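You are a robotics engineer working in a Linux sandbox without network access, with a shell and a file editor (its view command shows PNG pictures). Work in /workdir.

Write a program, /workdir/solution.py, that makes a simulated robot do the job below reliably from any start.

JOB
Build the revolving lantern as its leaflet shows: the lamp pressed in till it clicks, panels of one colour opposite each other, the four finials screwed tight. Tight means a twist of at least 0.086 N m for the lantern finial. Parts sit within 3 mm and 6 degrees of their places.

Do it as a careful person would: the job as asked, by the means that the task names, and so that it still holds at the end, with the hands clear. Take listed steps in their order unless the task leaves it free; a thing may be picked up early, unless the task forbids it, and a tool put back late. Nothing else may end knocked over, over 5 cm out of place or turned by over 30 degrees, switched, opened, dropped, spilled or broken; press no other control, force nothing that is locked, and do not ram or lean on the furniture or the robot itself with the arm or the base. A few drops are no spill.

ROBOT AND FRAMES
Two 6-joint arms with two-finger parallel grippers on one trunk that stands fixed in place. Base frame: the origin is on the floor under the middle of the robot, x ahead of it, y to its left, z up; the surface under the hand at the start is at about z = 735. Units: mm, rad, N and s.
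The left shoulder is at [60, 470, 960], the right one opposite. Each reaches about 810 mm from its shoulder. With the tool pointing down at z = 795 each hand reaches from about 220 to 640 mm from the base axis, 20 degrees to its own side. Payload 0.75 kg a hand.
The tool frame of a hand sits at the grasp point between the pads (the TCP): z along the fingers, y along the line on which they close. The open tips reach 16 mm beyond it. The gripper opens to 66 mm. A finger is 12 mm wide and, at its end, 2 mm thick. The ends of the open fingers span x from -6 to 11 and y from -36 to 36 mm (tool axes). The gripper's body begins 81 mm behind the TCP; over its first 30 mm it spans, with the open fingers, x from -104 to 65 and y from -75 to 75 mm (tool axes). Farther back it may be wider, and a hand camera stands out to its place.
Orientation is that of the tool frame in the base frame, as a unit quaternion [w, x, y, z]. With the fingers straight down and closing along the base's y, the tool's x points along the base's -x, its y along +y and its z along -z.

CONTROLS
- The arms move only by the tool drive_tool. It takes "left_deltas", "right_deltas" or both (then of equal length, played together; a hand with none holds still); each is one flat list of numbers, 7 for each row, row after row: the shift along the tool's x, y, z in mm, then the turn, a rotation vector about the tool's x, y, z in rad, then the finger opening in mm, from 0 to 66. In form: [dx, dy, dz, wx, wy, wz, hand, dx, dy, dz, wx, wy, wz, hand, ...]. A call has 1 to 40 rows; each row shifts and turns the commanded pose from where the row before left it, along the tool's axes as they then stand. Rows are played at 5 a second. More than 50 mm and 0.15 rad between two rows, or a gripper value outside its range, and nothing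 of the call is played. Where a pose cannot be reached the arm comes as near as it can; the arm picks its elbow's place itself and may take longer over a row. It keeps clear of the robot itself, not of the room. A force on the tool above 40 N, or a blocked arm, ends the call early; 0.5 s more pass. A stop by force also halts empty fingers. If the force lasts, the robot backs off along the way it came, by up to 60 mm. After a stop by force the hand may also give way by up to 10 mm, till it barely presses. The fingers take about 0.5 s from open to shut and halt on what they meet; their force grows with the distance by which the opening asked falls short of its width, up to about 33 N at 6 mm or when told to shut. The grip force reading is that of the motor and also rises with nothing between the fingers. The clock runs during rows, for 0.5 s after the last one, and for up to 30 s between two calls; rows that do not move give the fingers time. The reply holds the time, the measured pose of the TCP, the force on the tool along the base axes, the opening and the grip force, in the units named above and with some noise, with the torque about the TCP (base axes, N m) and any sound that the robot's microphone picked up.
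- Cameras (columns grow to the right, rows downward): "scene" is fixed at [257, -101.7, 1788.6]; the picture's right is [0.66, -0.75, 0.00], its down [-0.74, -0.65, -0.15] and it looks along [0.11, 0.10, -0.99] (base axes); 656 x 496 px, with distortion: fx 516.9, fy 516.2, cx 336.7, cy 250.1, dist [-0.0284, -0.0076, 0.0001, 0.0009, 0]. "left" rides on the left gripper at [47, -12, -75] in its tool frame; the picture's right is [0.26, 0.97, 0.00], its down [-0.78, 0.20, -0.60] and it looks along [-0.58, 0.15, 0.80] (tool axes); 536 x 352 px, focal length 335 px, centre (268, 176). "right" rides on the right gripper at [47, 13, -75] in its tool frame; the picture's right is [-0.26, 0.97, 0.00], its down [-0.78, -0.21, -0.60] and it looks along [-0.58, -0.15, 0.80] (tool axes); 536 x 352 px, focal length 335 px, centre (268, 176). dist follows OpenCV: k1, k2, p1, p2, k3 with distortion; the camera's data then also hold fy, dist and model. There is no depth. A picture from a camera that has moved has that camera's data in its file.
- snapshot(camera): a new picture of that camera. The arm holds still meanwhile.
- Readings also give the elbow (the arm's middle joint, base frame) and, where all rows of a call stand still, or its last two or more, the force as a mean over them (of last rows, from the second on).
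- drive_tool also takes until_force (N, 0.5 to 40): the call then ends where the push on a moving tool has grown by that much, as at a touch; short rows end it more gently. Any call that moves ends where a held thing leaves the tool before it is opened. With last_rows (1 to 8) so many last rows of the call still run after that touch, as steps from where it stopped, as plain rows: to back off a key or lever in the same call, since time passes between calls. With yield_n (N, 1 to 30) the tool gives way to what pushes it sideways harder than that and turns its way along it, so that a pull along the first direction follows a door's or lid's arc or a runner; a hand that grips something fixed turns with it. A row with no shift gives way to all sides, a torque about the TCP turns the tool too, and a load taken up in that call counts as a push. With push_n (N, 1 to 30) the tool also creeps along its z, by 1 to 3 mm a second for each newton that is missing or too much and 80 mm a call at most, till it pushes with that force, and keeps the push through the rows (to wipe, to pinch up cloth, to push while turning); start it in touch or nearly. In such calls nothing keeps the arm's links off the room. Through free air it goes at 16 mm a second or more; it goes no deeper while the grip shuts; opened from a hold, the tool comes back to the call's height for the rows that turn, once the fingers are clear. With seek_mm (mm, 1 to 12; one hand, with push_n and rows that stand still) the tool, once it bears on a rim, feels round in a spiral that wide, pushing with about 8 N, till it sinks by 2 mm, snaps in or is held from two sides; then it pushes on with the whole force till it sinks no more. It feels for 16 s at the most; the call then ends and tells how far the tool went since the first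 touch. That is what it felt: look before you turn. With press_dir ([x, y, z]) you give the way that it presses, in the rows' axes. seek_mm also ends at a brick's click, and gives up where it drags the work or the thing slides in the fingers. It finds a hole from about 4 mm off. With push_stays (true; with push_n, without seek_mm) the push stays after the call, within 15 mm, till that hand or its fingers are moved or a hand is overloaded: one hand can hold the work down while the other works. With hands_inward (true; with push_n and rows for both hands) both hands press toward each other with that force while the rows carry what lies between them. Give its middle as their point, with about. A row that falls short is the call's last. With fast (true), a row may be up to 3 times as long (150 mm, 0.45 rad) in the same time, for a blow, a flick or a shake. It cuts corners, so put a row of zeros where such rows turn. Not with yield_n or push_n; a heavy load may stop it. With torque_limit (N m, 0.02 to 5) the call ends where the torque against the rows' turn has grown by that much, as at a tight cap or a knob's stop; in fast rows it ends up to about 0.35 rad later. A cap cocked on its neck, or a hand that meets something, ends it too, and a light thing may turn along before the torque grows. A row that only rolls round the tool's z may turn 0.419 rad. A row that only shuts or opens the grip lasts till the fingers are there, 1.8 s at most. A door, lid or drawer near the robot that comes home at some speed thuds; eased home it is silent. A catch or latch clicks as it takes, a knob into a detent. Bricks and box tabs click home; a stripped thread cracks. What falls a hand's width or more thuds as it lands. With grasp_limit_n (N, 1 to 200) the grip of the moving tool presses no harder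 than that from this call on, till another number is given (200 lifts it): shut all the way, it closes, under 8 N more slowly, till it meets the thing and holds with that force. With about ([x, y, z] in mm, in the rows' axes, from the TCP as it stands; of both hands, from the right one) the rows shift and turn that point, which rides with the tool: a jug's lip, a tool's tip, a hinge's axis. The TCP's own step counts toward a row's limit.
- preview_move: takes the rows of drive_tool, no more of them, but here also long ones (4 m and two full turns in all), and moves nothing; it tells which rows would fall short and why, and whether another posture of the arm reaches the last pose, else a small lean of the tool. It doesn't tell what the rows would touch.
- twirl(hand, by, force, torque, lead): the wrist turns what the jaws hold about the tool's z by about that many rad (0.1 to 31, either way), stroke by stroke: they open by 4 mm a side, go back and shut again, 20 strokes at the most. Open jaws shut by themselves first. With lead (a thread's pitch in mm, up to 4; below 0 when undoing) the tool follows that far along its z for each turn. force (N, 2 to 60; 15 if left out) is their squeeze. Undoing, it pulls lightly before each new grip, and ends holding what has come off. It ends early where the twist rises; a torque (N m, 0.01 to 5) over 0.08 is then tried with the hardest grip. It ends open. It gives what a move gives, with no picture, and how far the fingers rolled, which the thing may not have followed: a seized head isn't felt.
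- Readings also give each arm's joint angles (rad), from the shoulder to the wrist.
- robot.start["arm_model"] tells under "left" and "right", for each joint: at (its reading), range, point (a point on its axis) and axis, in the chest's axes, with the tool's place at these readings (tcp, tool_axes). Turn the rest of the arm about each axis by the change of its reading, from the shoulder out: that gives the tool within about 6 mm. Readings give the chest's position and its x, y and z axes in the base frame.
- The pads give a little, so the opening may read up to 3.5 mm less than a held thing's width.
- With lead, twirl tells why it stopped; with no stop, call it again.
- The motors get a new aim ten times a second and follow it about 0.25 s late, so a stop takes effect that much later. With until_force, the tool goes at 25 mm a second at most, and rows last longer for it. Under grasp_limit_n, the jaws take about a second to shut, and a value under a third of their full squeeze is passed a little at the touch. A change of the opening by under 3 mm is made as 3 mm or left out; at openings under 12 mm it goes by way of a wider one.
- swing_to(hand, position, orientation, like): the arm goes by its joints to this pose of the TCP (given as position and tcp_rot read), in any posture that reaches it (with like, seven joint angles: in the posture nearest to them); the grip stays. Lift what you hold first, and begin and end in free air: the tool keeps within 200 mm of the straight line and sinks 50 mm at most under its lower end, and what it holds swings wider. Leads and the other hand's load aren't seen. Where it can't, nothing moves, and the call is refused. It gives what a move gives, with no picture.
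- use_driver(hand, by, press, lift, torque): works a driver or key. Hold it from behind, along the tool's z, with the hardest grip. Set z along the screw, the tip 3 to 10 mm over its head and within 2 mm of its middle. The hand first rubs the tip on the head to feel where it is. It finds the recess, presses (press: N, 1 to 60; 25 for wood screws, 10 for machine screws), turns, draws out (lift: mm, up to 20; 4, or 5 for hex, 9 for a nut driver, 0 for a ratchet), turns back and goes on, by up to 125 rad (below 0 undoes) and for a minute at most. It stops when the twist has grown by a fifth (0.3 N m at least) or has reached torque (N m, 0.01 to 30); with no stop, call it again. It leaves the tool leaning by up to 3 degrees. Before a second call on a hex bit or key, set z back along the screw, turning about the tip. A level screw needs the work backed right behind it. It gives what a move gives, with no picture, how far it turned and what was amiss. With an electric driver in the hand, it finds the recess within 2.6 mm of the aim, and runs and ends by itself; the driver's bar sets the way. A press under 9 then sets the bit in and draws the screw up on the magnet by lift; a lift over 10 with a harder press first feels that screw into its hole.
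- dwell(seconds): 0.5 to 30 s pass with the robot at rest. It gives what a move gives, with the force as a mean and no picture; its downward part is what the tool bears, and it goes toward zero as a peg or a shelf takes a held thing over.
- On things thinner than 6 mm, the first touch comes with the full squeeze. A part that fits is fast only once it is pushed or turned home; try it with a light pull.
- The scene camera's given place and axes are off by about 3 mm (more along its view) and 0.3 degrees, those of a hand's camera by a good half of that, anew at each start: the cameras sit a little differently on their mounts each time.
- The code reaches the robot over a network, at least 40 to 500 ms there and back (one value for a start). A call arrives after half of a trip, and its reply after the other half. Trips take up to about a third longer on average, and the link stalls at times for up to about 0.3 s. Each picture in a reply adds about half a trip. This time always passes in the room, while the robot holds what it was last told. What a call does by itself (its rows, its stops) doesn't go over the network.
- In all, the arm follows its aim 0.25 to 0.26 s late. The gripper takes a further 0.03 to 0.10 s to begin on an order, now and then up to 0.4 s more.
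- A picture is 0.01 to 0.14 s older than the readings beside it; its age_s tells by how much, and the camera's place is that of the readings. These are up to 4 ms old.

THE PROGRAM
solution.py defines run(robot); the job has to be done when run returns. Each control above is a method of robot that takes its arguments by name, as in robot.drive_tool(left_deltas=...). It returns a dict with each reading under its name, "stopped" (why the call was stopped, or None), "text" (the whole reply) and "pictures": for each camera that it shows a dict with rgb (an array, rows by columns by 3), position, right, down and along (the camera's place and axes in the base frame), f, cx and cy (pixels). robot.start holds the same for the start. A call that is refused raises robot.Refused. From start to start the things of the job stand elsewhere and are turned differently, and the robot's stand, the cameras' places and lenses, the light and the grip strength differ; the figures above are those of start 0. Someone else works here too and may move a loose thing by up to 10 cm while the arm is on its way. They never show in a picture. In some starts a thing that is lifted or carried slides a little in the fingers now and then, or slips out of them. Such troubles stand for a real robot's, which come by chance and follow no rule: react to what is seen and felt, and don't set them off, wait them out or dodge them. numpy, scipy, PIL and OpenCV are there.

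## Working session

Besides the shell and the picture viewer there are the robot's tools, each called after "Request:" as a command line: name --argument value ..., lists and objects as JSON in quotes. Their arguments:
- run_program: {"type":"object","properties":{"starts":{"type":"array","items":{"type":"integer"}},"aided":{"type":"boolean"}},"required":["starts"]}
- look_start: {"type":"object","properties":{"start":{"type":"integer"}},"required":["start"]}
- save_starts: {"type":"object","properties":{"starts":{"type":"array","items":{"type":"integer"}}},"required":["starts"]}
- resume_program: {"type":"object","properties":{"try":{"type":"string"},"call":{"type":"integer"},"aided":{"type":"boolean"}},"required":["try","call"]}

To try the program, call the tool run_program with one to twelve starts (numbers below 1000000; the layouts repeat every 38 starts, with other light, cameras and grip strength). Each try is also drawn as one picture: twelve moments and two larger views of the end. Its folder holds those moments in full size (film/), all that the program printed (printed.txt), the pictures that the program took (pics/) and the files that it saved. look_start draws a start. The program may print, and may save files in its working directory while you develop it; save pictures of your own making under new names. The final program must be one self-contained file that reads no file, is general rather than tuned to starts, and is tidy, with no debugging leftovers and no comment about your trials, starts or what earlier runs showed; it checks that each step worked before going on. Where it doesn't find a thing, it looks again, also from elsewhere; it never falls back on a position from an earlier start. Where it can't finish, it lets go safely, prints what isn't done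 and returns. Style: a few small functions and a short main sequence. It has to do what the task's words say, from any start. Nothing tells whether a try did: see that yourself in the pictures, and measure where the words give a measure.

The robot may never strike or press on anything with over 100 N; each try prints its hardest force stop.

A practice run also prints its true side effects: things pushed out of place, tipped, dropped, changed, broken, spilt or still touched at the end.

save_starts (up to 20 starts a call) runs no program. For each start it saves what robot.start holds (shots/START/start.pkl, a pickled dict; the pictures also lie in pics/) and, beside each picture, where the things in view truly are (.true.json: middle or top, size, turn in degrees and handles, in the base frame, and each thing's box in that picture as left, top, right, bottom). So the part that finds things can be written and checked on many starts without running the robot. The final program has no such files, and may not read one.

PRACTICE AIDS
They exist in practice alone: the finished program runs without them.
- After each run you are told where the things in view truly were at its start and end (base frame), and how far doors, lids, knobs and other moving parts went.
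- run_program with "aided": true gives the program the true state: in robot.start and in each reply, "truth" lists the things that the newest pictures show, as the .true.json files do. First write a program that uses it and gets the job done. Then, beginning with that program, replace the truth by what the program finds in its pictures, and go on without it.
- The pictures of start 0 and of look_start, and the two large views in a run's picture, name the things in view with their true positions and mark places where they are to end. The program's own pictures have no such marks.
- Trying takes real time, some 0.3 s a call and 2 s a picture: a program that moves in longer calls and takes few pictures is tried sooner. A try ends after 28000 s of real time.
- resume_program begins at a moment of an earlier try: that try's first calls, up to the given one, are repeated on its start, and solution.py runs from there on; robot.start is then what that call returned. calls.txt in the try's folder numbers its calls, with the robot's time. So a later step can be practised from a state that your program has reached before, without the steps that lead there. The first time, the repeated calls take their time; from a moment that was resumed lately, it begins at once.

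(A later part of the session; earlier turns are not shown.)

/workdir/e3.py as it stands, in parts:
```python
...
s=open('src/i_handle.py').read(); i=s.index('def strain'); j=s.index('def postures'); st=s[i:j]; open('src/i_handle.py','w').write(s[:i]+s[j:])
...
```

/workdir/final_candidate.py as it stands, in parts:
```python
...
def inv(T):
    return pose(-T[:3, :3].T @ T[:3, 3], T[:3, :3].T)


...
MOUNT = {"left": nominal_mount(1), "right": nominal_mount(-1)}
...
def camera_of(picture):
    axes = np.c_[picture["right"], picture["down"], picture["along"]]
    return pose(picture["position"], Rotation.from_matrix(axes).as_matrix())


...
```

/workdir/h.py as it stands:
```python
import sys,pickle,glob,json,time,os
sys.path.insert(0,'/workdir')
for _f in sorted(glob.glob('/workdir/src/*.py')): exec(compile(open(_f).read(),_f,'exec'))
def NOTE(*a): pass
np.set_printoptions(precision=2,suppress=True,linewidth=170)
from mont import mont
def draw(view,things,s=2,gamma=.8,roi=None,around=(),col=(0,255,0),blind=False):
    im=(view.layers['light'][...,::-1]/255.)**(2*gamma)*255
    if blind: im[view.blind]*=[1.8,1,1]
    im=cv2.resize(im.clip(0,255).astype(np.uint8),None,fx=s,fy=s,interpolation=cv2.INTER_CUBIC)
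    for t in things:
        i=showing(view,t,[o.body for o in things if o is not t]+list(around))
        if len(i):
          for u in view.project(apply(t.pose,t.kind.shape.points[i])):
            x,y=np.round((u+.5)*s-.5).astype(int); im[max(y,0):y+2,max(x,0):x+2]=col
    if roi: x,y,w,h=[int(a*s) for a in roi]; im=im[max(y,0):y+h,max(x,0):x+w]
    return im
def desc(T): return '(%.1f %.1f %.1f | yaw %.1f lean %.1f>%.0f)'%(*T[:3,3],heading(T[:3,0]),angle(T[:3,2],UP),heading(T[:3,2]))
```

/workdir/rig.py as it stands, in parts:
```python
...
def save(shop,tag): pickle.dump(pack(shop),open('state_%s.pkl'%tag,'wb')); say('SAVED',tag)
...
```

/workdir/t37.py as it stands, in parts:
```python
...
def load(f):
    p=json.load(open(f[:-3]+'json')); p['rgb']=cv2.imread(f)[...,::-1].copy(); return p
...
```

Request:
run_program --starts '[40,42,44,46,48,88,127,91,92,93,133,58]' --aided false

```text
start 40: the program ran to its end; ended at 1709 s after 898 calls; force stops 0; side effects: none; picture: runs/039_start40/film.png
truly, at the start (base frame, mm): lantern base middle [549.0, -5.0, 759.0], turned -27.0 degrees; lantern drum middle [403.0, -31.0, 775.0], turned 36.0 degrees; lantern post middle [365.0, 205.0, 815.0], turned -90.0 degrees; lantern post middle [365.0, 155.0, 815.0], turned -90.0 degrees; lantern post middle [365.0, 105.0, 815.0], turned -90.0 degrees; lantern post middle [364.0, 55.0, 815.0], turned -90.0 degrees; red lantern panel middle [468.0, 144.0, 795.0], turned -90.0 degrees; yellow lantern panel middle [564.0, 144.0, 795.0], turned -90.0 degrees; red lantern panel middle [516.0, 144.0, 795.0], turned -90.0 degrees; yellow lantern panel middle [612.0, 144.0, 795.0], turned -90.0 degrees; lantern roof middle [499.0, -210.0,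 760.0], turned -178.0 degrees; spindle lamp middle [294.0, -216.0, 753.0], turned 170.0 degrees; lantern finial middle [430.0, -99.0, 753.0], turned 152.0 degrees; lantern finial middle [319.0, -306.0, 753.0], turned 125.0 degrees; lantern finial middle [345.0, -259.0, 753.0], turned 85.0 degrees; lantern finial middle [529.0, -333.0, 744.0], turned -162.0 degrees
truly, at the end (base frame, mm): lantern base middle [376.0, -163.0, 759.0], turned -27.0 degrees; lantern drum middle [376.0, -162.0, 816.0], turned 11.0 degrees; lantern post middle [443.0, -141.0, 827.0], turned 150.0 degrees; lantern post middle [354.0, -95.0, 826.0], turned -116.0 degrees; lantern post middle [309.0, -185.0, 827.0], turned -28.0 degrees; lantern post middle [398.0, -230.0, 826.0], turned 63.0 degrees; red lantern panel middle [354.0, -207.0, 826.0], turned 153.0 degrees; yellow lantern panel middle [332.0, -140.0, 826.0], turned -116.0 degrees; red lantern panel middle [399.0, -118.0, 826.0], turned 153.0 degrees; yellow lantern panel middle [420.0, -185.0, 826.0], turned -116.0 degrees; lantern roof middle [375.0, -163.0, 896.0], turned -117.0 degrees; lantern finial middle [466.0, -489.0, 747.0], turned 156.0 degrees; lantern finial middle [442.0, -141.0, 901.0], turned 28.0 degrees; lantern finial middle [309.0, -185.0, 901.0], turned -38.0 degrees; lantern finial middle [324.0, -102.0, 753.0], turned 5.0 degrees
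trouble: the lantern isn't where it was
trouble: the tightened finial doesn't show
trouble: the finial doesn't show between the fingers
trouble: the finial doesn't show between the fingers
trouble: the finial didn't stay on its stud
trouble: no way to take the finial
trouble: no way to take the finial
not done: screw a finial tight, put a finial on, screw a finial tight

start 42: the program ran to its end; ended at 1959 s after 1054 calls; force stops 0; side effects: none; picture: runs/039_start42/film.png
truly, at the start (base frame, mm): lantern base middle [515.0, 31.0, 759.0], turned -90.0 degrees; lantern drum middle [539.0, -87.0, 775.0], turned -72.0 degrees; lantern post middle [408.0, 252.0, 815.0], turned -91.0 degrees; lantern post middle [407.0, 202.0, 815.0], turned -91.0 degrees; lantern post middle [407.0, 152.0, 815.0], turned -91.0 degrees; lantern post middle [406.0, 102.0, 815.0], turned -91.0 degrees; red lantern panel middle [511.0, 191.0, 795.0], turned -91.0 degrees; yellow lantern panel middle [607.0, 190.0, 795.0], turned -91.0 degrees; red lantern panel middle [559.0, 190.0, 795.0], turned -91.0 degrees; yellow lantern panel middle [655.0, 189.0, 795.0], turned -91.0 degrees; lantern roof middle [519.0, -238.0, 760.0], turned 101.0 degrees; spindle lamp middle [359.0, -280.0, 750.0], turned -89.0 degrees; lantern finial middle [406.0, 15.0, 753.0], turned 69.0 degrees; lantern finial middle [464.0, -133.0, 753.0], turned 144.0 degrees; lantern finial middle [358.0, 67.0, 753.0], turned 99.0 degrees; lantern finial middle [345.0, -63.0, 753.0], turned 119.0 degrees
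truly, at the end (base frame, mm): lantern base middle [408.0, -187.0, 759.0], turned -93.0 degrees; lantern drum middle [408.0, -187.0, 816.0], turned -32.0 degrees; lantern post middle [461.0, -141.0, 826.0], turned 174.0 degrees; lantern post middle [362.0, -135.0, 826.0], turned -96.0 degrees; lantern post middle [356.0, -235.0, 826.0], turned -6.0 degrees; lantern post middle [456.0, -240.0, 826.0], turned 83.0 degrees; red lantern panel middle [406.0, -237.0, 826.0], turned 177.0 degrees; yellow lantern panel middle [359.0, -185.0, 826.0], turned -93.0 degrees; yellow lantern panel middle [458.0, -190.0, 826.0], turned 87.0 degrees; lantern roof middle [409.0, -188.0, 896.0], turned 87.0 degrees; lantern finial middle [362.0, -135.0, 900.0], turned -40.0 degrees; lantern finial middle [355.0, -235.0, 900.0], turned -27.0 degrees; lantern finial middle [456.0, -240.0, 900.0], turned -15.0 degrees; lantern finial middle [461.0, -141.0, 900.0], turned -27.0 degrees
the lantern is built

start 44: the program ran to its end; ended at 1969 s after 1031 calls; force stops 0; side effects: none; picture: runs/039_start44/film.png
truly, at the start (base frame, mm): lantern base middle [526.0, -91.0, 759.0], turned 92.0 degrees; lantern drum middle [414.0, 177.0, 775.0], turned 173.0 degrees; lantern post middle [355.0, 175.0, 815.0], turned -88.0 degrees; lantern post middle [356.0, 125.0, 815.0], turned -88.0 degrees; lantern post middle [357.0, 75.0, 815.0], turned -88.0 degrees; lantern post middle [359.0, 25.0, 815.0], turned -88.0 degrees; red lantern panel middle [460.0, 117.0, 795.0], turned -88.0 degrees; yellow lantern panel middle [556.0, 120.0, 795.0], turned -88.0 degrees; red lantern panel middle [508.0, 119.0, 795.0], turned -88.0 degrees; yellow lantern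 panel middle [604.0, 121.0, 795.0], turned -88.0 degrees; lantern roof middle [540.0, -235.0, 760.0], turned -178.0 degrees; spindle lamp middle [546.0, 22.0, 758.0], turned 165.0 degrees; lantern finial middle [443.0, -239.0, 753.0], turned -40.0 degrees; lantern finial middle [649.0, -272.0, 753.0], turned 142.0 degrees; lantern finial middle [629.0, -143.0, 753.0], turned -65.0 degrees; lantern finial middle [432.0, -69.0, 753.0], turned 57.0 degrees
truly, at the end (base frame, mm): lantern base middle [366.0, -218.0, 759.0], turned 90.0 degrees; lantern drum middle [365.0, -218.0, 816.0], turned 157.0 degrees; lantern post middle [416.0, -169.0, 826.0], turned 178.0 degrees; lantern post middle [316.0, -168.0, 826.0], turned -94.0 degrees; lantern post middle [316.0, -268.0, 826.0], turned -1.0 degrees; lantern post middle [416.0, -269.0, 826.0], turned 87.0 degrees; red lantern panel middle [366.0, -268.0, 826.0], turned 0.0 degrees; yellow lantern panel middle [316.0, -218.0, 826.0], turned -90.0 degrees; yellow lantern panel middle [416.0, -218.0, 826.0], turned 91.0 degrees; lantern roof middle [366.0, -219.0, 896.0], turned 179.0 degrees; lantern finial middle [416.0, -169.0, 900.0], turned -82.0 degrees; lantern finial middle [316.0, -168.0, 900.0], turned -29.0 degrees; lantern finial middle [416.0, -269.0, 900.0], turned -20.0 degrees; lantern finial middle [316.0, -268.0, 900.0], turned -74.0 degrees
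trouble: the base slipped from the right hand
trouble: the finial slipped from the right hand
the lantern is built

start 46: the program ran to its end; ended at 1854 s after 1045 calls; force stops 0; side effects: none; picture: runs/039_start46/film.png
truly, at the start (base frame, mm): lantern base middle [594.0, -27.0, 759.0], turned 117.0 degrees; lantern drum middle [390.0, 9.0, 775.0], turned 119.0 degrees; lantern post middle [410.0, 235.0, 815.0], turned -90.0 degrees; lantern post middle [410.0, 185.0, 815.0], turned -90.0 degrees; lantern post middle [410.0, 135.0, 815.0], turned -90.0 degrees; lantern post middle [410.0, 85.0, 815.0], turned -90.0 degrees; red lantern panel middle [513.0, 175.0, 795.0], turned -90.0 degrees; yellow lantern panel middle [609.0, 175.0, 795.0], turned -90.0 degrees; red lantern panel middle [561.0, 175.0, 795.0], turned -90.0 degrees; yellow lantern panel middle [657.0, 175.0, 795.0], turned -90.0 degrees; lantern roof middle [593.0, -255.0, 760.0], turned 143.0 degrees; spindle lamp middle [463.0, 419.0, 749.0], turned -102.0 degrees; lantern finial middle [462.0, -4.0, 753.0], turned 44.0 degrees; lantern finial middle [405.0, -120.0, 753.0], turned 164.0 degrees; lantern finial middle [346.0, -73.0, 753.0], turned 7.0 degrees; lantern finial middle [505.0, 95.0, 753.0], turned -156.0 degrees
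truly, at the end (base frame, mm): lantern base middle [418.0, -194.0, 759.0], turned 88.0 degrees; lantern drum middle [418.0, -195.0, 816.0], turned 81.0 degrees; lantern post middle [470.0, -146.0, 826.0], turned 176.0 degrees; lantern post middle [370.0, -142.0, 826.0], turned -95.0 degrees; lantern post middle [467.0, -245.0, 826.0], turned 85.0 degrees; red lantern panel middle [417.0, -244.0, 826.0], turned 179.0 degrees; red lantern panel middle [420.0, -144.0, 826.0], turned 178.0 degrees; yellow lantern panel middle [468.0, -196.0, 826.0], turned -91.0 degrees; lantern roof middle [418.0, -195.0, 896.0], turned 178.0 degrees; lantern finial middle [370.0, -142.0, 900.0], turned -60.0 degrees; lantern finial middle [367.0, -242.0, 900.0], turned -47.0 degrees; lantern finial middle [470.0, -146.0, 900.0], turned 21.0 degrees; lantern finial middle [467.0, -245.0, 900.0], turned -19.0 degrees
trouble: the lamp isn't where it was
the lantern is built

start 48: the program ran to its end; ended at 1697 s after 1006 calls; force stops 0; side effects: none; picture: runs/039_start48/film.png
truly, at the start (base frame, mm): lantern base middle [464.0, 8.0, 759.0], turned 9.0 degrees; lantern drum middle [371.0, -179.0, 775.0], turned -58.0 degrees; lantern post middle [336.0, 242.0, 815.0], turned -91.0 degrees; lantern post middle [335.0, 192.0, 815.0], turned -91.0 degrees; lantern post middle [334.0, 142.0, 815.0], turned -91.0 degrees; lantern post middle [333.0, 92.0, 815.0], turned -91.0 degrees; red lantern panel middle [438.0, 180.0, 795.0], turned -91.0 degrees; yellow lantern panel middle [534.0, 178.0, 795.0], turned -91.0 degrees; red lantern panel middle [486.0, 179.0, 795.0], turned -91.0 degrees; yellow lantern panel middle [582.0, 177.0, 795.0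], turned -91.0 degrees; lantern roof middle [560.0, -220.0, 760.0], turned 174.0 degrees; spindle lamp middle [485.0, 278.0, 750.0], turned 77.0 degrees; lantern finial middle [255.0, -137.0, 753.0], turned -118.0 degrees; lantern finial middle [297.0, -318.0, 744.0], turned -125.0 degrees; lantern finial middle [264.0, -93.0, 753.0], turned 172.0 degrees; lantern finial middle [310.0, -266.0, 753.0], turned 139.0 degrees
truly, at the end (base frame, mm): lantern base middle [339.0, -194.0, 759.0], turned -1.0 degrees; lantern drum middle [340.0, -194.0, 816.0], turned 1.0 degrees; lantern post middle [290.0, -143.0, 826.0], turned -93.0 degrees; lantern post middle [289.0, -243.0, 826.0], turned -2.0 degrees; lantern post middle [389.0, -244.0, 826.0], turned 86.0 degrees; red lantern panel middle [339.0, -244.0, 826.0], turned 180.0 degrees; yellow lantern panel middle [290.0, -193.0, 826.0], turned 90.0 degrees; yellow lantern panel middle [389.0, -195.0, 826.0], turned 90.0 degrees; lantern roof middle [339.0, -194.0, 896.0], turned 180.0 degrees; lantern finial middle [291.0, -143.0, 900.0], turned -29.0 degrees; lantern finial middle [390.0, -145.0, 900.0], turned -80.0 degrees; lantern finial middle [389.0, -244.0, 900.0], turned -6.0 degrees; lantern finial middle [289.0, -243.0, 900.0], turned -67.0 degrees
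the lantern is built

start 88: the program ran to its end; ended at 1824 s after 973 calls; force stops 0; side effects: none; picture: runs/039_start88/film.png
truly, at the start (base frame, mm): lantern base middle [533.0, -55.0, 759.0], turned 21.0 degrees; lantern drum middle [409.0, -108.0, 775.0], turned -179.0 degrees; lantern post middle [365.0, 206.0, 815.0], turned -88.0 degrees; lantern post middle [366.0, 156.0, 815.0], turned -88.0 degrees; lantern post middle [368.0, 106.0, 815.0], turned -88.0 degrees; lantern post middle [369.0, 56.0, 815.0], turned -88.0 degrees; red lantern panel middle [470.0, 149.0, 795.0], turned -88.0 degrees; yellow lantern panel middle [566.0, 152.0, 795.0], turned -88.0 degrees; red lantern panel middle [518.0, 150.0, 795.0], turned -88.0 degrees; yellow lantern panel middle [614.0, 153.0, 795.0], turned -88.0 degrees; lantern roof middle [606.0, -250.0, 760.0], turned 8.0 degrees; spindle lamp middle [347.0, 286.0, 749.0], turned -9.0 degrees; lantern finial middle [309.0, -181.0, 753.0], turned -174.0 degrees; lantern finial middle [338.0, -301.0, 753.0], turned -65.0 degrees; lantern finial middle [500.0, -267.0, 753.0], turned 131.0 degrees; lantern finial middle [459.0, -364.0, 744.0], turned -60.0 degrees
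truly, at the end (base frame, mm): lantern base middle [383.0, -214.0, 759.0], turned 0.0 degrees; lantern drum middle [382.0, -214.0, 816.0], turned -123.0 degrees; lantern post middle [433.0, -164.0, 826.0], turned 177.0 degrees; lantern post middle [433.0, -264.0, 826.0], turned 86.0 degrees; red lantern panel middle [383.0, -264.0, 826.0], turned -180.0 degrees; red lantern panel middle [383.0, -164.0, 826.0], turned -180.0 degrees; yellow lantern panel middle [433.0, -214.0, 826.0], turned 91.0 degrees; lantern roof middle [384.0, -214.0, 896.0], turned 0.0 degrees; lantern finial middle [333.0, -264.0, 901.0], turned -23.0 degrees; lantern finial middle [433.0, -164.0, 900.0], turned -54.0 degrees; lantern finial middle [433.0, -264.0, 900.0], turned 66.0 degrees; lantern finial middle [333.0, -164.0, 901.0], turned -105.0 degrees
the lantern is built

start 127: the program ran to its end; ended at 1833 s after 1073 calls; force stops 0; side effects: none; picture: runs/039_start127/film.png
truly, at the start (base frame, mm): lantern base middle [571.0, 26.0, 759.0], turned -176.0 degrees; lantern drum middle [475.0, -238.0, 775.0], turned -175.0 degrees; lantern post middle [444.0, 277.0, 815.0], turned -94.0 degrees; lantern post middle [440.0, 227.0, 815.0], turned -94.0 degrees; lantern post middle [437.0, 178.0, 815.0], turned -94.0 degrees; lantern post middle [433.0, 128.0, 815.0], turned -94.0 degrees; red lantern panel middle [543.0, 210.0, 795.0], turned -94.0 degrees; yellow lantern panel middle [638.0, 203.0, 795.0], turned -94.0 degrees; red lantern panel middle [591.0, 207.0, 795.0], turned -94.0 degrees; yellow lantern panel middle [686.0, 200.0, 795.0], turned -94.0 degrees; lantern roof middle [628.0, -199.0, 760.0], turned -58.0 degrees; spindle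 lamp middle [378.0, 65.0, 758.0], turned 134.0 degrees; lantern finial middle [499.0, -71.0, 753.0], turned 96.0 degrees; lantern finial middle [468.0, 149.0, 753.0], turned -80.0 degrees; lantern finial middle [366.0, -14.0, 753.0], turned 40.0 degrees; lantern finial middle [425.0, -123.0, 753.0], turned 64.0 degrees
truly, at the end (base frame, mm): lantern base middle [418.0, -164.0, 759.0], turned 173.0 degrees; lantern drum middle [419.0, -164.0, 816.0], turned -134.0 degrees; lantern post middle [474.0, -121.0, 826.0], turned 170.0 degrees; lantern post middle [362.0, -208.0, 827.0], turned -11.0 degrees; lantern post middle [462.0, -220.0, 827.0], turned 80.0 degrees; red lantern panel middle [412.0, -214.0, 826.0], turned 174.0 degrees; yellow lantern panel middle [368.0, -158.0, 826.0], turned -97.0 degrees; red lantern panel middle [424.0, -115.0, 826.0], turned -7.0 degrees; yellow lantern panel middle [468.0, -170.0, 826.0], turned 84.0 degrees; lantern roof middle [419.0, -164.0, 896.0], turned 83.0 degrees; lantern finial middle [375.0, -108.0, 901.0], turned 27.0 degrees; lantern finial middle [463.0, -220.0, 901.0], turned -64.0 degrees; lantern finial middle [362.0, -207.0, 901.0], turned -43.0 degrees; lantern finial middle [474.0, -121.0, 900.0], turned 118.0 degrees
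trouble: the finial slipped from the right hand
trouble: no way to take the finial
trouble: no way to take the finial
the lantern is built

start 91: the program ran to its end; ended at 2263 s after 1339 calls; force stops 5, the hardest at 44 N; side effects: lantern finial0 is still touched; picture: runs/039_start91/film.png
truly, at the start (base frame, mm): lantern base middle [540.0, -41.0, 759.0], turned -93.0 degrees; lantern drum middle [364.0, -293.0, 775.0], turned 0.0 degrees; lantern post middle [386.0, 211.0, 815.0], turned -93.0 degrees; lantern post middle [384.0, 161.0, 815.0], turned -93.0 degrees; lantern post middle [382.0, 111.0, 815.0], turned -93.0 degrees; lantern post middle [380.0, 61.0, 815.0], turned -93.0 degrees; red lantern panel middle [487.0, 147.0, 795.0], turned -93.0 degrees; yellow lantern panel middle [583.0, 142.0, 795.0], turned -93.0 degrees; red lantern panel middle [535.0, 144.0, 795.0], turned -93.0 degrees; yellow lantern panel middle [631.0, 140.0, 795.0], turned -93.0 degrees; lantern roof middle [499.0, -329.0, 759.0], turned 111.0 degrees; spindle lamp middle [428.0, 7.0, 758.0], turned 39.0 degrees; lantern finial middle [529.0, 54.0, 753.0], turned -114.0 degrees; lantern finial middle [328.0, -223.0, 753.0], turned -120.0 degrees; lantern finial middle [430.0, -79.0, 753.0], turned -18.0 degrees; lantern finial middle [295.0, -318.0, 744.0], turned 173.0 degrees
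truly, at the end (base frame, mm): lantern base middle [378.0, -214.0, 759.0], turned -94.0 degrees; lantern drum middle [378.0, -213.0, 816.0], turned 52.0 degrees; lantern post middle [431.0, -167.0, 826.0], turned 175.0 degrees; lantern post middle [331.0, -160.0, 826.0], turned -97.0 degrees; lantern post middle [324.0, -260.0, 827.0], turned -6.0 degrees; red lantern panel middle [375.0, -263.0, 826.0], turned -4.0 degrees; yellow lantern panel middle [328.0, -210.0, 826.0], turned -94.0 degrees; red lantern panel middle [382.0, -164.0, 826.0], turned -4.0 degrees; lantern roof middle [379.0, -212.0, 896.0], turned 176.0 degrees; lantern finial middle [269.0, -555.0, 1015.0], turned -139.0 degrees; lantern finial middle [324.0, -260.0, 900.0], turned -81.0 degrees; lantern finial middle [331.0, -160.0, 900.0], turned -26.0 degrees; lantern finial middle [431.0, -167.0, 900.0], turned 151.0 degrees
trouble: the finial didn't go in
trouble: the right arm was stopped: stopped in row 4 (right hand): the force on the tool passed its limit at 41 N (the readings are from after the stop); the commanded pose is now the measured one
trouble: the right arm was stopped: stopped in row 4 (right hand): the force on the tool passed its limit at 44 N (the readings are from after the stop); the commanded pose is now the measured one
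trouble: the right arm was stopped: stopped in row 5 (right hand): the force on the tool passed its limit at 42 N (the readings are from after the stop); the commanded pose is now the measured one
trouble: the right arm was stopped: stopped in row 5 (right hand): the force on the tool passed its limit at 42 N (the readings are from after the stop); the commanded pose is now the measured one
trouble: the right arm was stopped: stopped in row 5 (right hand): the force on the tool passed its limit at 41 N (the readings are from after the stop); the commanded pose is now the measured one
not done: put a finial on, screw a finial tight

start 92: the program ran to its end; ended at 1697 s after 1028 calls; force stops 0; side effects: none; picture: runs/039_start92/film.png
truly, at the start (base frame, mm): lantern base middle [580.0, -57.0, 759.0], turned 120.0 degrees; lantern drum middle [470.0, -230.0, 775.0], turned 117.0 degrees; lantern post middle [406.0, 153.0, 815.0], turned -89.0 degrees; lantern post middle [407.0, 103.0, 815.0], turned -89.0 degrees; lantern post middle [408.0, 53.0, 815.0], turned -89.0 degrees; lantern post middle [410.0, 3.0, 815.0], turned -89.0 degrees; red lantern panel middle [511.0, 96.0, 795.0], turned -89.0 degrees; yellow lantern panel middle [607.0, 98.0, 795.0], turned -89.0 degrees; red lantern panel middle [559.0, 97.0, 795.0], turned -89.0 degrees; yellow lantern panel middle [655.0, 99.0, 795.0], turned -89.0 degrees; lantern roof middle [624.0, -324.0, 760.0], turned 94.0 degrees; spindle lamp middle [373.0, 235.0, 749.0], turned -114.0 degrees; lantern finial middle [542.0, -377.0, 744.0], turned -142.0 degrees; lantern finial middle [442.0, -78.0, 753.0], turned 173.0 degrees; lantern finial middle [389.0, -228.0, 753.0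], turned 5.0 degrees; lantern finial middle [410.0, -268.0, 753.0], turned -42.0 degrees
truly, at the end (base frame, mm): lantern base middle [426.0, -209.0, 759.0], turned 91.0 degrees; lantern drum middle [426.0, -209.0, 816.0], turned 163.0 degrees; lantern post middle [475.0, -159.0, 827.0], turned 179.0 degrees; lantern post middle [375.0, -159.0, 827.0], turned -92.0 degrees; lantern post middle [377.0, -259.0, 827.0], turned 0.0 degrees; lantern post middle [477.0, -258.0, 827.0], turned 88.0 degrees; red lantern panel middle [426.0, -259.0, 826.0], turned -179.0 degrees; yellow lantern panel middle [376.0, -209.0, 826.0], turned -89.0 degrees; red lantern panel middle [425.0, -159.0, 826.0], turned -179.0 degrees; yellow lantern panel middle [475.0, -208.0, 826.0], turned -89.0 degrees; lantern roof middle [426.0, -210.0, 896.0], turned 91.0 degrees; lantern finial middle [375.0, -159.0, 901.0], turned -76.0 degrees; lantern finial middle [477.0, -258.0, 900.0], turned -22.0 degrees; lantern finial middle [377.0, -259.0, 901.0], turned -21.0 degrees; lantern finial middle [475.0, -159.0, 900.0], turned -70.0 degrees
the lantern is built

start 93: the program ran to its end; ended at 2024 s after 981 calls; force stops 1, the hardest at 65 N; side effects: none; picture: runs/039_start93/film.png
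truly, at the start (base frame, mm): lantern base middle [543.0, -25.0, 759.0], turned -89.0 degrees; lantern drum middle [432.0, 93.0, 775.0], turned -106.0 degrees; lantern post middle [372.0, 216.0, 815.0], turned -89.0 degrees; lantern post middle [373.0, 166.0, 815.0], turned -89.0 degrees; lantern post middle [375.0, 116.0, 815.0], turned -89.0 degrees; lantern post middle [376.0, 66.0, 815.0], turned -89.0 degrees; red lantern panel middle [477.0, 159.0, 795.0], turned -89.0 degrees; yellow lantern panel middle [573.0, 161.0, 795.0], turned -89.0 degrees; red lantern panel middle [525.0, 160.0, 795.0], turned -89.0 degrees; yellow lantern panel middle [621.0, 162.0, 795.0], turned -89.0 degrees; lantern roof middle [614.0, -270.0, 760.0], turned 84.0 degrees; spindle lamp middle [330.0, -7.0, 758.0], turned 162.0 degrees; lantern finial middle [370.0, -72.0, 753.0], turned 98.0 degrees; lantern finial middle [516.0, -116.0, 753.0], turned -119.0 degrees; lantern finial middle [643.0, -139.0, 753.0], turned 22.0 degrees; lantern finial middle [470.0, -129.0, 753.0], turned -61.0 degrees
truly, at the end (base frame, mm): lantern base middle [390.0, -216.0, 759.0], turned -89.0 degrees; lantern drum middle [390.0, -215.0, 816.0], turned -61.0 degrees; lantern post middle [438.0, -164.0, 826.0], turned 178.0 degrees; lantern post middle [441.0, -265.0, 827.0], turned 89.0 degrees; red lantern panel middle [391.0, -266.0, 826.0], turned -179.0 degrees; yellow lantern panel middle [440.0, -214.0, 826.0], turned -88.0 degrees; lantern roof middle [389.0, -216.0, 896.0], turned 92.0 degrees; lantern finial middle [438.0, -164.0, 900.0], turned 27.0 degrees; lantern finial middle [338.0, -167.0, 900.0], turned 61.0 degrees; lantern finial middle [441.0, -265.0, 900.0],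 turned -35.0 degrees; lantern finial middle [341.0, -267.0, 900.0], turned -48.0 degrees
trouble: the right arm was stopped: stopped in row 2 (right hand): the force on the tool passed its limit at 65 N (the readings are from after the stop); the commanded pose is now the measured one
the lantern is built

start 133: the program ran to its end; ended at 1789 s after 1021 calls; force stops 0; side effects: none; picture: runs/039_start133/film.png
truly, at the start (base frame, mm): lantern base middle [523.0, 55.0, 759.0], turned 84.0 degrees; lantern drum middle [345.0, -233.0, 775.0], turned 58.0 degrees; lantern post middle [391.0, 280.0, 815.0], turned -94.0 degrees; lantern post middle [388.0, 230.0, 815.0], turned -94.0 degrees; lantern post middle [385.0, 180.0, 815.0], turned -94.0 degrees; lantern post middle [382.0, 130.0, 815.0], turned -94.0 degrees; red lantern panel middle [491.0, 214.0, 795.0], turned -94.0 degrees; yellow lantern panel middle [586.0, 208.0, 795.0], turned -94.0 degrees; red lantern panel middle [539.0, 211.0, 795.0], turned -94.0 degrees; yellow lantern panel middle [634.0, 205.0, 795.0], turned -94.0 degrees; lantern roof middle [602.0, -139.0, 760.0], turned 96.0 degrees; spindle lamp middle [352.0, 318.0, 758.0], turned 106.0 degrees; lantern finial middle [403.0, -260.0, 744.0], turned -120.0 degrees; lantern finial middle [487.0, -193.0, 753.0], turned 149.0 degrees; lantern finial middle [422.0, 10.0, 753.0], turned 161.0 degrees; lantern finial middle [348.0, -68.0, 753.0], turned -177.0 degrees
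truly, at the end (base frame, mm): lantern base middle [365.0, -153.0, 759.0], turned 85.0 degrees; lantern drum middle [364.0, -152.0, 816.0], turned 101.0 degrees; lantern post middle [319.0, -99.0, 827.0], turned -97.0 degrees; lantern post middle [311.0, -198.0, 827.0], turned -7.0 degrees; lantern post middle [411.0, -207.0, 827.0], turned 82.0 degrees; red lantern panel middle [361.0, -203.0, 827.0], turned 175.0 degrees; yellow lantern panel middle [315.0, -149.0, 826.0], turned -94.0 degrees; yellow lantern panel middle [415.0, -157.0, 826.0], turned -95.0 degrees; lantern roof middle [365.0, -154.0, 896.0], turned 175.0 degrees; lantern finial middle [419.0, -108.0, 900.0], turned -21.0 degrees; lantern finial middle [320.0, -98.0, 901.0], turned 20.0 degrees; lantern finial middle [411.0, -207.0, 900.0], turned -2.0 degrees; lantern finial middle [312.0, -198.0, 901.0], turned -4.0 degrees
trouble: the finial slipped from the right hand
the lantern is built

start 58: the program ran to its end; ended at 1557 s after 806 calls; force stops 6, the hardest at 54 N; side effects: none; picture: runs/039_start58/film.png
truly, at the start (base frame, mm): lantern base middle [481.0, -19.0, 759.0], turned 100.0 degrees; lantern drum middle [353.0, -84.0, 775.0], turned -73.0 degrees; lantern post middle [326.0, 169.0, 815.0], turned -88.0 degrees; lantern post middle [327.0, 119.0, 815.0], turned -88.0 degrees; lantern post middle [329.0, 69.0, 815.0], turned -88.0 degrees; lantern post middle [330.0, 20.0, 815.0], turned -88.0 degrees; red lantern panel middle [431.0, 113.0, 795.0], turned -88.0 degrees; yellow lantern panel middle [527.0, 116.0, 795.0], turned -88.0 degrees; red lantern panel middle [479.0, 114.0, 795.0], turned -88.0 degrees; yellow lantern panel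 middle [575.0, 118.0, 795.0], turned -88.0 degrees; lantern roof middle [502.0, -237.0, 760.0], turned -30.0 degrees; spindle lamp middle [471.0, 214.0, 758.0], turned -121.0 degrees; lantern finial middle [312.0, -294.0, 753.0], turned 28.0 degrees; lantern finial middle [317.0, -16.0, 753.0], turned 62.0 degrees; lantern finial middle [629.0, -163.0, 753.0], turned 105.0 degrees; lantern work board middle [568.0, -68.0, 749.0], turned -88.0 degrees
truly, at the end (base frame, mm): lantern base middle [357.0, -218.0, 759.0], turned 94.0 degrees; lantern drum middle [357.0, -218.0, 816.0], turned -85.0 degrees; lantern post middle [403.0, -165.0, 826.0], turned -175.0 degrees; lantern post middle [303.0, -171.0, 826.0], turned -86.0 degrees; lantern post middle [310.0, -271.0, 826.0], turned 3.0 degrees; lantern post middle [410.0, -265.0, 826.0], turned 94.0 degrees; red lantern panel middle [360.0, -268.0, 826.0], turned -176.0 degrees; yellow lantern panel middle [307.0, -221.0, 826.0], turned -87.0 degrees; red lantern panel middle [353.0, -168.0, 826.0], turned -176.0 degrees; yellow lantern panel middle [423.0, -419.0, 753.0], turned 179.0 degrees; lantern roof middle [401.0, -593.0, 751.0], turned -91.0 degrees; lantern finial middle [421.0, -492.0, 747.0], turned -108.0 degrees; lantern finial middle [470.0, -467.0, 747.0], turned -118.0 degrees; lantern finial middle [369.0, -471.0, 747.0], turned -162.0 degrees
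trouble: the right arm was stopped: stopped in row 7 (right hand): the force on the tool passed its limit at 43 N (the readings are from after the stop); the commanded pose is now the measured one
trouble: the right arm was stopped: stopped in row 13 (right hand): the force on the tool passed its limit at 44 N (the readings are from after the stop); the commanded pose is now the measured one
trouble: the right arm was stopped: stopped in row 13 (right hand): the force on the tool passed its limit at 51 N (the readings are from after the stop); the commanded pose is now the measured one
trouble: the right arm was stopped: stopped in row 13 (right hand): the force on the tool passed its limit at 46 N (the readings are from after the stop); the commanded pose is now the measured one
trouble: the right arm was stopped: stopped in row 13 (right hand): the force on the tool passed its limit at 54 N (the readings are from after the stop); the commanded pose is now the measured one
trouble: the right arm was stopped: stopped in row 13 (right hand): the force on the tool passed its limit at 48 N (the readings are from after the stop); the commanded pose is now the measured one
not done: slide in a panel, lay on the roof, put a finial on, screw a finial tight, put a finial on, screw a finial tight, put a finial on, screw a finial tight, put a finial on, screw a finial tight
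```

```bash
cd /workdir
cat > mp.py <<'E'
"""montage of a run's pictures: python mp.py RUN from to [cols] [camera]"""
import glob,os,sys
from PIL import Image, ImageDraw
r=glob.glob('/workdir/runs/'+sys.argv[1])[0]; cols=int(sys.argv[4]) if len(sys.argv)>4 else 5; cam=sys.argv[5] if len(sys.argv)>5 else ''
p=sorted(glob.glob(r+'/pics/*.png'),key=lambda s:int(os.path.basename(s).split('_')[0]))
p=[(i,f) for i,f in enumerate(p)][int(sys.argv[2]):int(sys.argv[3]) or None]; p=[x for x in p if cam in x[1]]
W=1500//cols; H=W*352//536
M=Image.new('RGB',(W*cols,H*((len(p)+cols-1)//cols)))
for k,(i,f) in enumerate(p):
    im=Image.open(f).convert('RGB').point(lambda v:255*(v/255)**.8).resize((W,H)); ImageDraw.Draw(im).text((2,2),'%d %s'%(i,os.path.basename(f)[:-4]),fill=(0,255,255))
    M.paste(im,(W*(k%cols),H*(k//cols)))
M.save('/workdir/m.png'); print(len(p),M.size)
E
python mp.py 039_start58 -40 0 8; tail -100 runs/039_start58/calls.txt | awk '{printf "%s:%s%s ",$1,$2,substr($4,1,1)}'
```

```text
40 (1496, 610)
707:1374.9d 708:1375.2s 709:1381.7d 710:1384.2d 711:1384.6s 712:1385.0s 713:1387.3d 714:1387.8s 715:1388.2s 716:1390.1d 717:1390.5s 718:1391.0s 719:1392.7d 720:1393.6d 721:1395.0d 722:1395.4s 723:1395.8s 724:1399.9d 725:1402.5d 726:1404.1d 727:1408.3d 728:1411.1d 729:1411.4s 730:1415.1d 731:1415.4s 732:1422.5d 733:1425.0d 734:1425.4s 735:1425.8s 736:1428.0d 737:1428.4s 738:1428.9s 739:1430.6d 740:1431.9d 741:1432.4s 742:1432.8s 743:1434.7d 744:1436.3d 745:1436.7s 746:1437.2s 747:1441.2d 748:1444.0d 749:1445.6d 750:1449.8d 751:1451.8d 752:1452.0s 753:1456.1d 754:1456.4s 755:1462.8d 756:1465.3d 757:1465.7s 758:1466.2s 759:1468.3d 760:1468.7s 761:1469.2s 762:1470.7d 763:1471.7d 764:1472.9d 765:1473.3s 766:1473.7s 767:1476.0d 768:1476.4s 769:1476.8s 770:1480.8d 771:1483.4d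 772:1485.0d 773:1489.3d 774:1491.4d 775:1491.7s 776:1499.3d 777:1503.7d 778:1509.6d 779:1510.0s 780:1510.4s 781:1512.6d 782:1513.0s 783:1513.4s 784:1515.2d 785:1516.3d 786:1516.8s 787:1517.2s 788:1518.9d 789:1519.9d 790:1521.5d 791:1521.9s 792:1522.4s 793:1526.5d 794:1529.3d 795:1530.9d 796:1535.2d 797:1537.5d 798:1537.8s 799:1545.2d 800:1548.5d 801:1548.8s 802:1550.1d 803:1551.5d 804:1552.9d 805:1554.3d 806:1557.3d 
```

View /workdir/m.png

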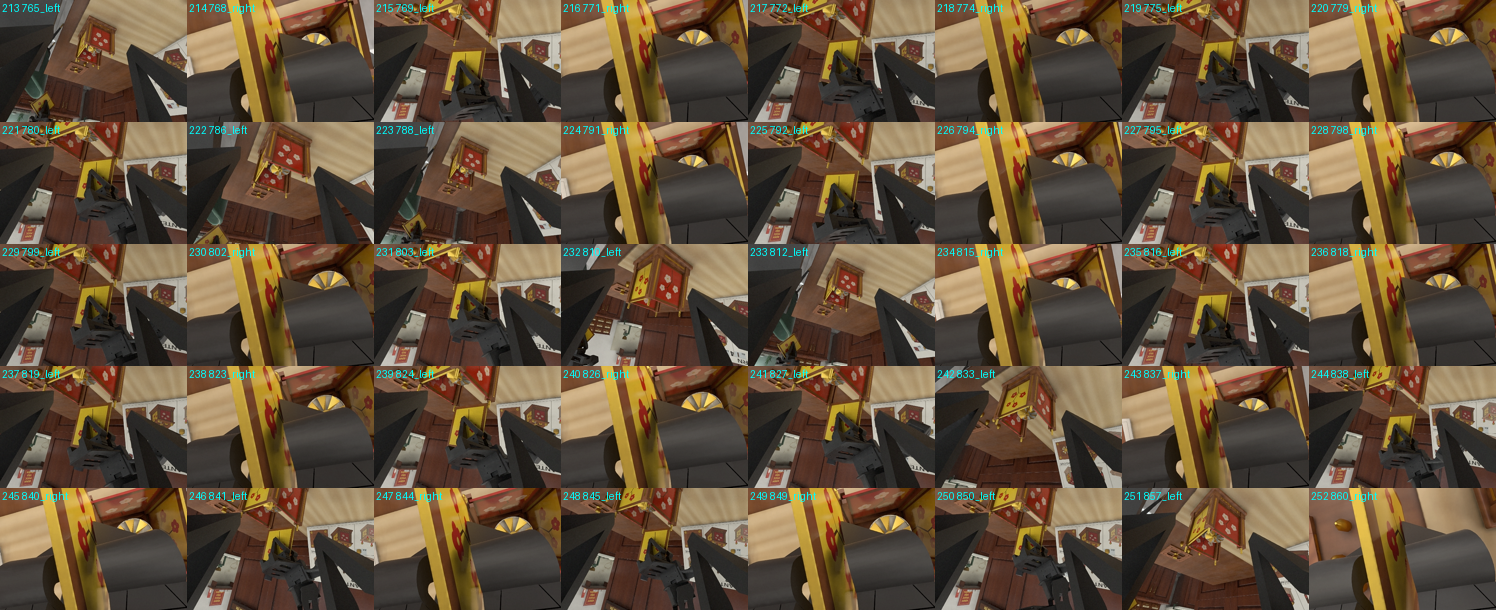

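```bash
cd /workdir && python mp.py 039_start58 188 208 5; awk '$1>=640 && $1<=708{printf "%s:%s%s ",$1,$2,substr($4,1,1)}' runs/039_start58/calls.txt
```

```text
20 (1500, 788)
640:1242.5d 641:1244.7d 642:1245.0s 643:1248.9d 644:1249.2s 645:1255.6d 646:1257.9d 647:1258.3s 648:1258.7s 649:1264.4d 650:1264.8s 651:1265.2s 652:1269.9d 653:1271.2d 654:1271.6s 655:1272.0s 656:1277.2d 657:1278.8d 658:1279.2s 659:1279.7s 660:1286.8d 661:1287.2s 662:1287.7s 663:1289.8d 664:1290.3s 665:1290.7s 666:1297.3d 667:1297.7s 668:1298.1s 669:1303.7d 670:1304.7d 671:1306.1d 672:1306.5s 673:1306.9s 674:1314.5d 675:1314.9s 676:1315.4s 677:1317.4d 678:1317.8s 679:1318.2s 680:1322.9d 681:1323.4s 682:1323.8s 683:1328.9d 684:1329.9d 685:1331.3d 686:1331.7s 687:1332.2s 688:1340.0d 689:1340.3s 690:1340.8s 691:1343.0d 692:1343.4s 693:1343.8s 694:1348.6d 695:1349.0s 696:1349.4s 697:1354.2d 698:1355.2d 699:1356.5d 700:1357.0s 701:1357.4s 702:1361.5d 703:1364.2d 704:1368.5d 705:1370.8d 706:1371.1s 707:1374.9d 708:1375.2s 
```

View /workdir/m.png

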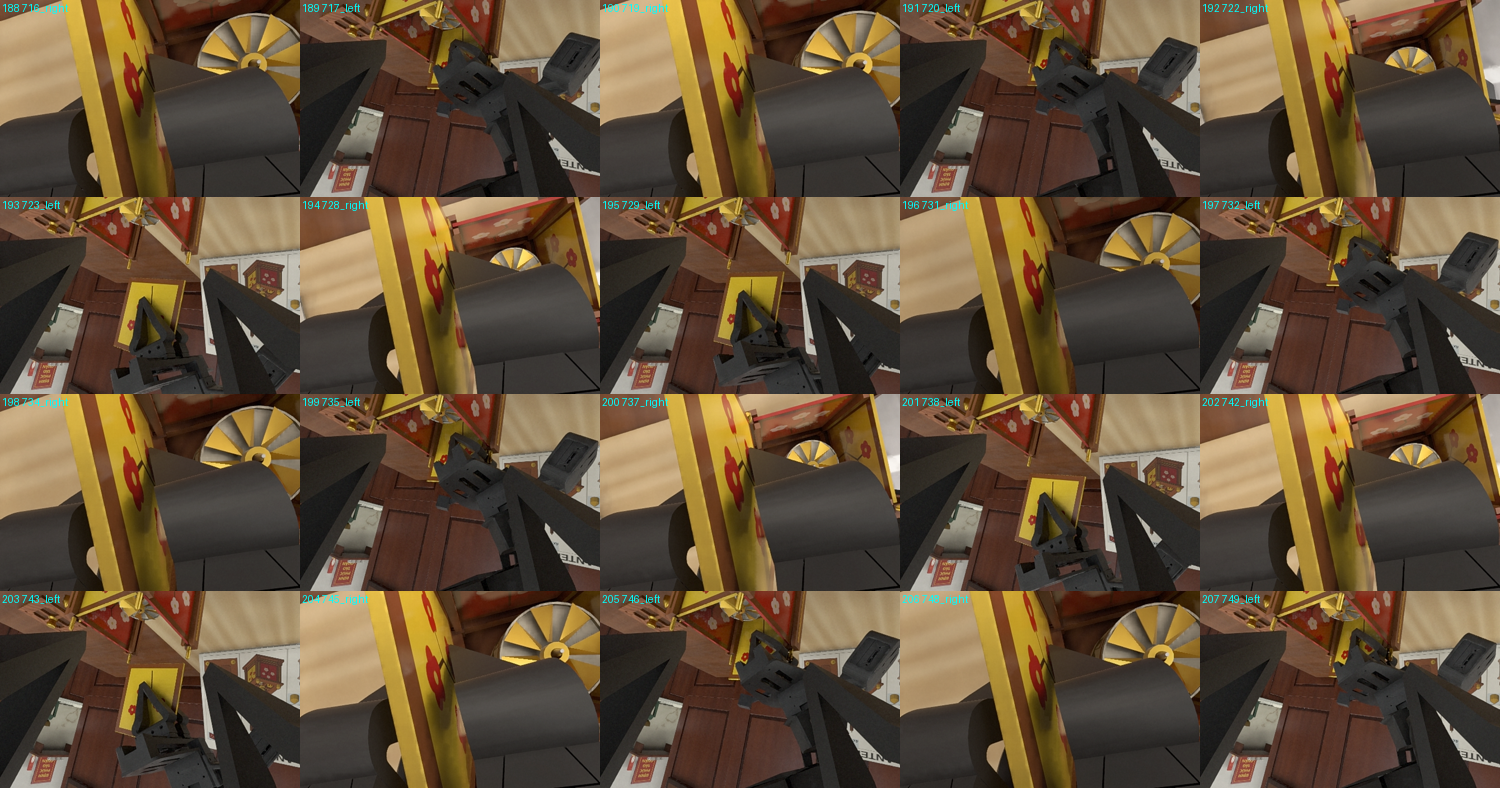

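```bash
cd /workdir && python mp.py 039_start58 166 186 5; awk '$1>=600 && $1<=640{printf "%s:%s%s ",$1,$2,substr($4,1,1)}' runs/039_start58/calls.txt
```

```text
20 (1500, 788)
600:1150.4d 601:1152.7d 602:1153.6d 603:1155.2d 604:1156.4d 605:1160.8d 606:1164.7d 607:1170.7d 608:1171.0s 609:1177.7d 610:1177.9s 611:1179.3d 612:1180.9d 613:1181.9d 614:1182.8d 615:1183.8d 616:1185.2d 617:1186.6d 618:1188.0d 619:1192.5d 620:1197.7d 621:1198.2s 622:1198.6s 623:1204.2d 624:1204.6s 625:1205.1s 626:1210.1d 627:1211.1d 628:1212.3d 629:1212.8s 630:1213.2s 631:1218.9d 632:1219.3s 633:1219.7s 634:1227.2d 635:1227.5s 636:1228.0s 637:1233.8d 638:1236.6d 639:1238.2d 640:1242.5d 
```

View /workdir/m.png

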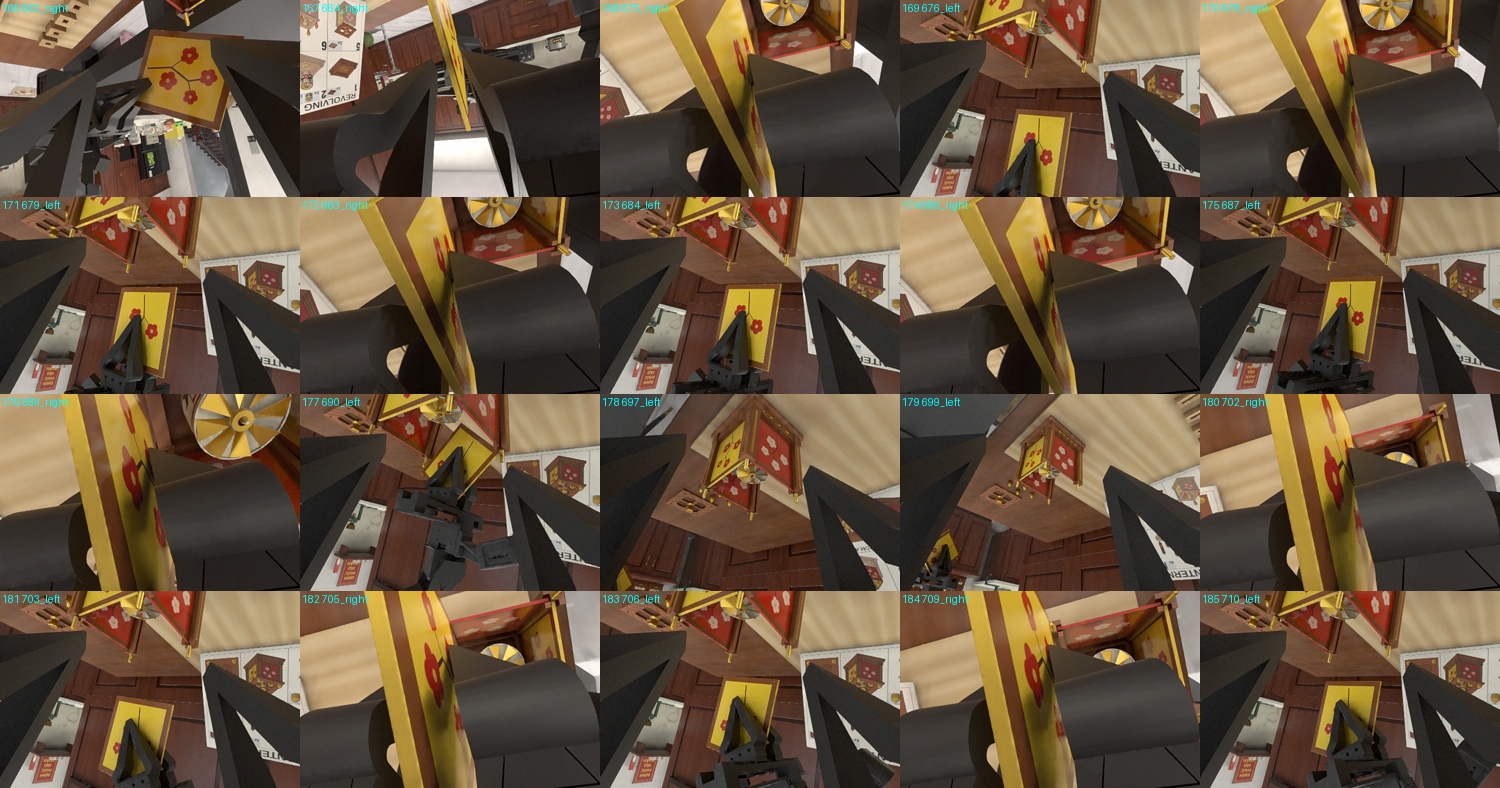

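```bash
cd /workdir && python mp.py 039_start58 146 170 6; sed -n 1,200p src/d_parts.py | grep -n -i -A7 "^PANEL"
```

```text
24 (1500, 656)
8:PANEL_HOLDERS = [shift(102.5 + 48 * k, 90.2, 0) @ turn("z", 90) for k in range(4)]
9-LEAFLET = np.array([(x, y, z) for y in (-315, 125) for x, z in ((340, 0), (546, 0), (546, 260), (480, 260))], float)
10-CORNER = shift(50, 50)
11-FULL_SQUEEZE = 200.0
12-TABLE = Shape([box((200, 1000), 900, (-60, 0))], spacing=500), shift(z=TABLE_Z)
13-
14-
15-def lying(height, step, lean=90):
--
83:PANEL = Kind("panel",
84-             Shape([box(46.5, 1.5, (0, 103))], [face(39.6, y, (6.9, 96)) for y in (-1.5, 1.5)]),
85-             {"vivid": np.vstack([box(x, (0, 0), (15, 88))[[0, 1, 4, 5]] for x in (10, 32)])},
86-             [T @ turn("z", 90) for T in lying(1.5, 6)[:30]], heart=(0, 0, 51.5), width=3)
87-HOLDERS = [box(16, (50 * k - 16, 50 * k + 16), (0, 20)) for k in range(4)]
88-HOLDERS += [apply(T, box(55, 6.5, (0, 17.5))) for T in PANEL_HOLDERS]
89-RACKED = [(POST, T) for T in POST_HOLDERS[::-1]] + [(PANEL, T) for T in PANEL_HOLDERS]
90-BENCH = Kind("work board", Shape([BOARD, LEAFLET] + HOLDERS, spacing=5), {}, [])
```

View /workdir/m.png

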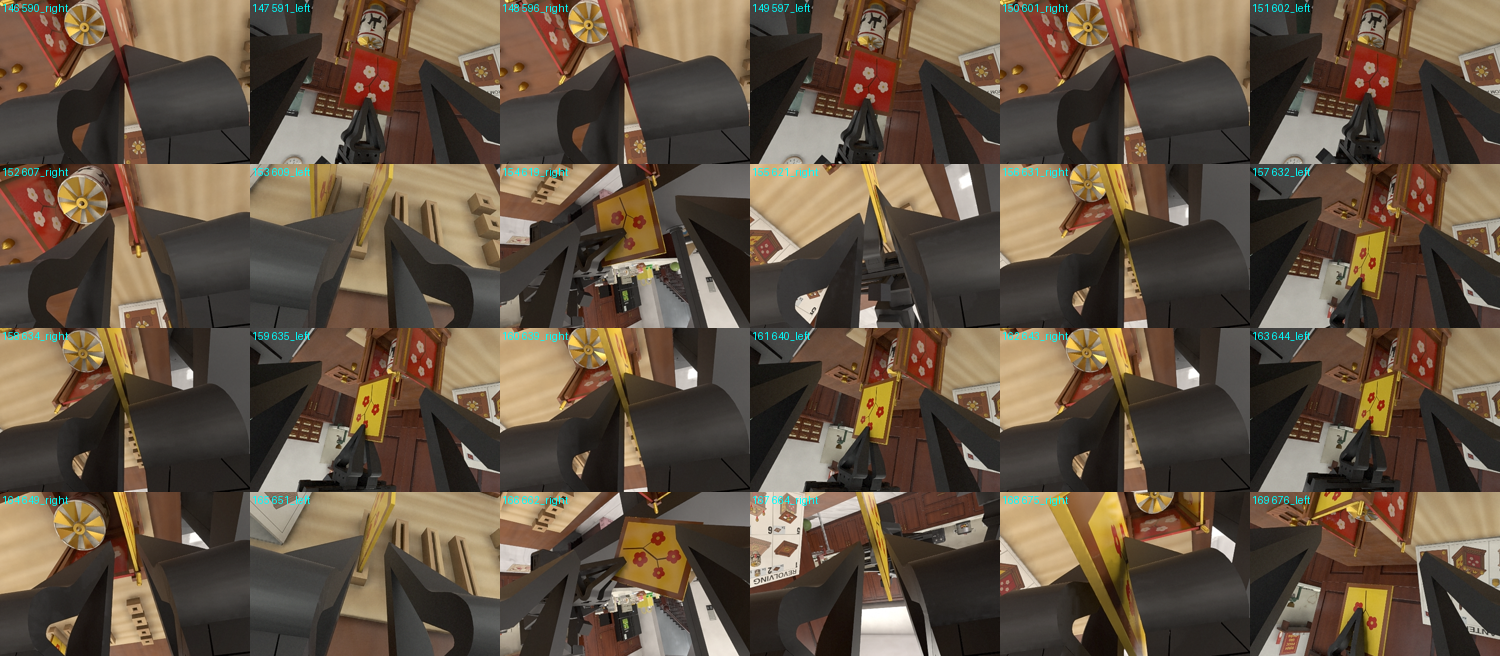

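```bash
cd /workdir && python - <<'E'
from PIL import Image
M=Image.new('RGB',(536*3,704))
for i,n in enumerate(('609_left','619_right','621_right','651_left','662_right','664_right')):
    M.paste(Image.open('/workdir/runs/039_start58/pics/%s.png'%n).convert('RGB').point(lambda v:255*(v/255)**.7).rotate(180 if i%3==1 else 0),(536*(i%3),352*(i//3)))
M.save('/workdir/m.png')
from t37 import *
for n in ('609_left','619_right','621_right','651_left','662_right','664_right','675_right'):
    side=n.split('_')[1]; T=camera_of(load('runs/039_start58/pics/%s.png'%n))@inv(MOUNT[side]); print(n,T[:3,3],'z',T[:3,2],'y',T[:3,1])
E
```

```text
609_left [514.63 195.03 823.24] z [ 0.02 -0.9  -0.43] y [-1.   -0.02 -0.01]
619_right [ 429.53 -205.72  996.62] z [-0.58  0.28 -0.77] y [-0.43 -0.9  -0.  ]
621_right [ 339.18 -133.23 1056.81] z [ 0.04 -0.04 -1.  ] y [-0.98  0.19 -0.05]
651_left [564.4  197.43 822.64] z [ 0.03 -0.9  -0.43] y [-1.   -0.03 -0.  ]
662_right [ 430.2  -203.09  997.  ] z [-0.58  0.28 -0.77] y [-0.43 -0.9  -0.  ]
664_right [ 305.15 -211.53  991.28] z [ 0.19  0.85 -0.48] y [-0.98  0.18 -0.08]
675_right [ 388.46 -220.18 1002.9 ] z [ 0.01 -0.05 -1.  ] y [-0.99 -0.11 -0.01]
```

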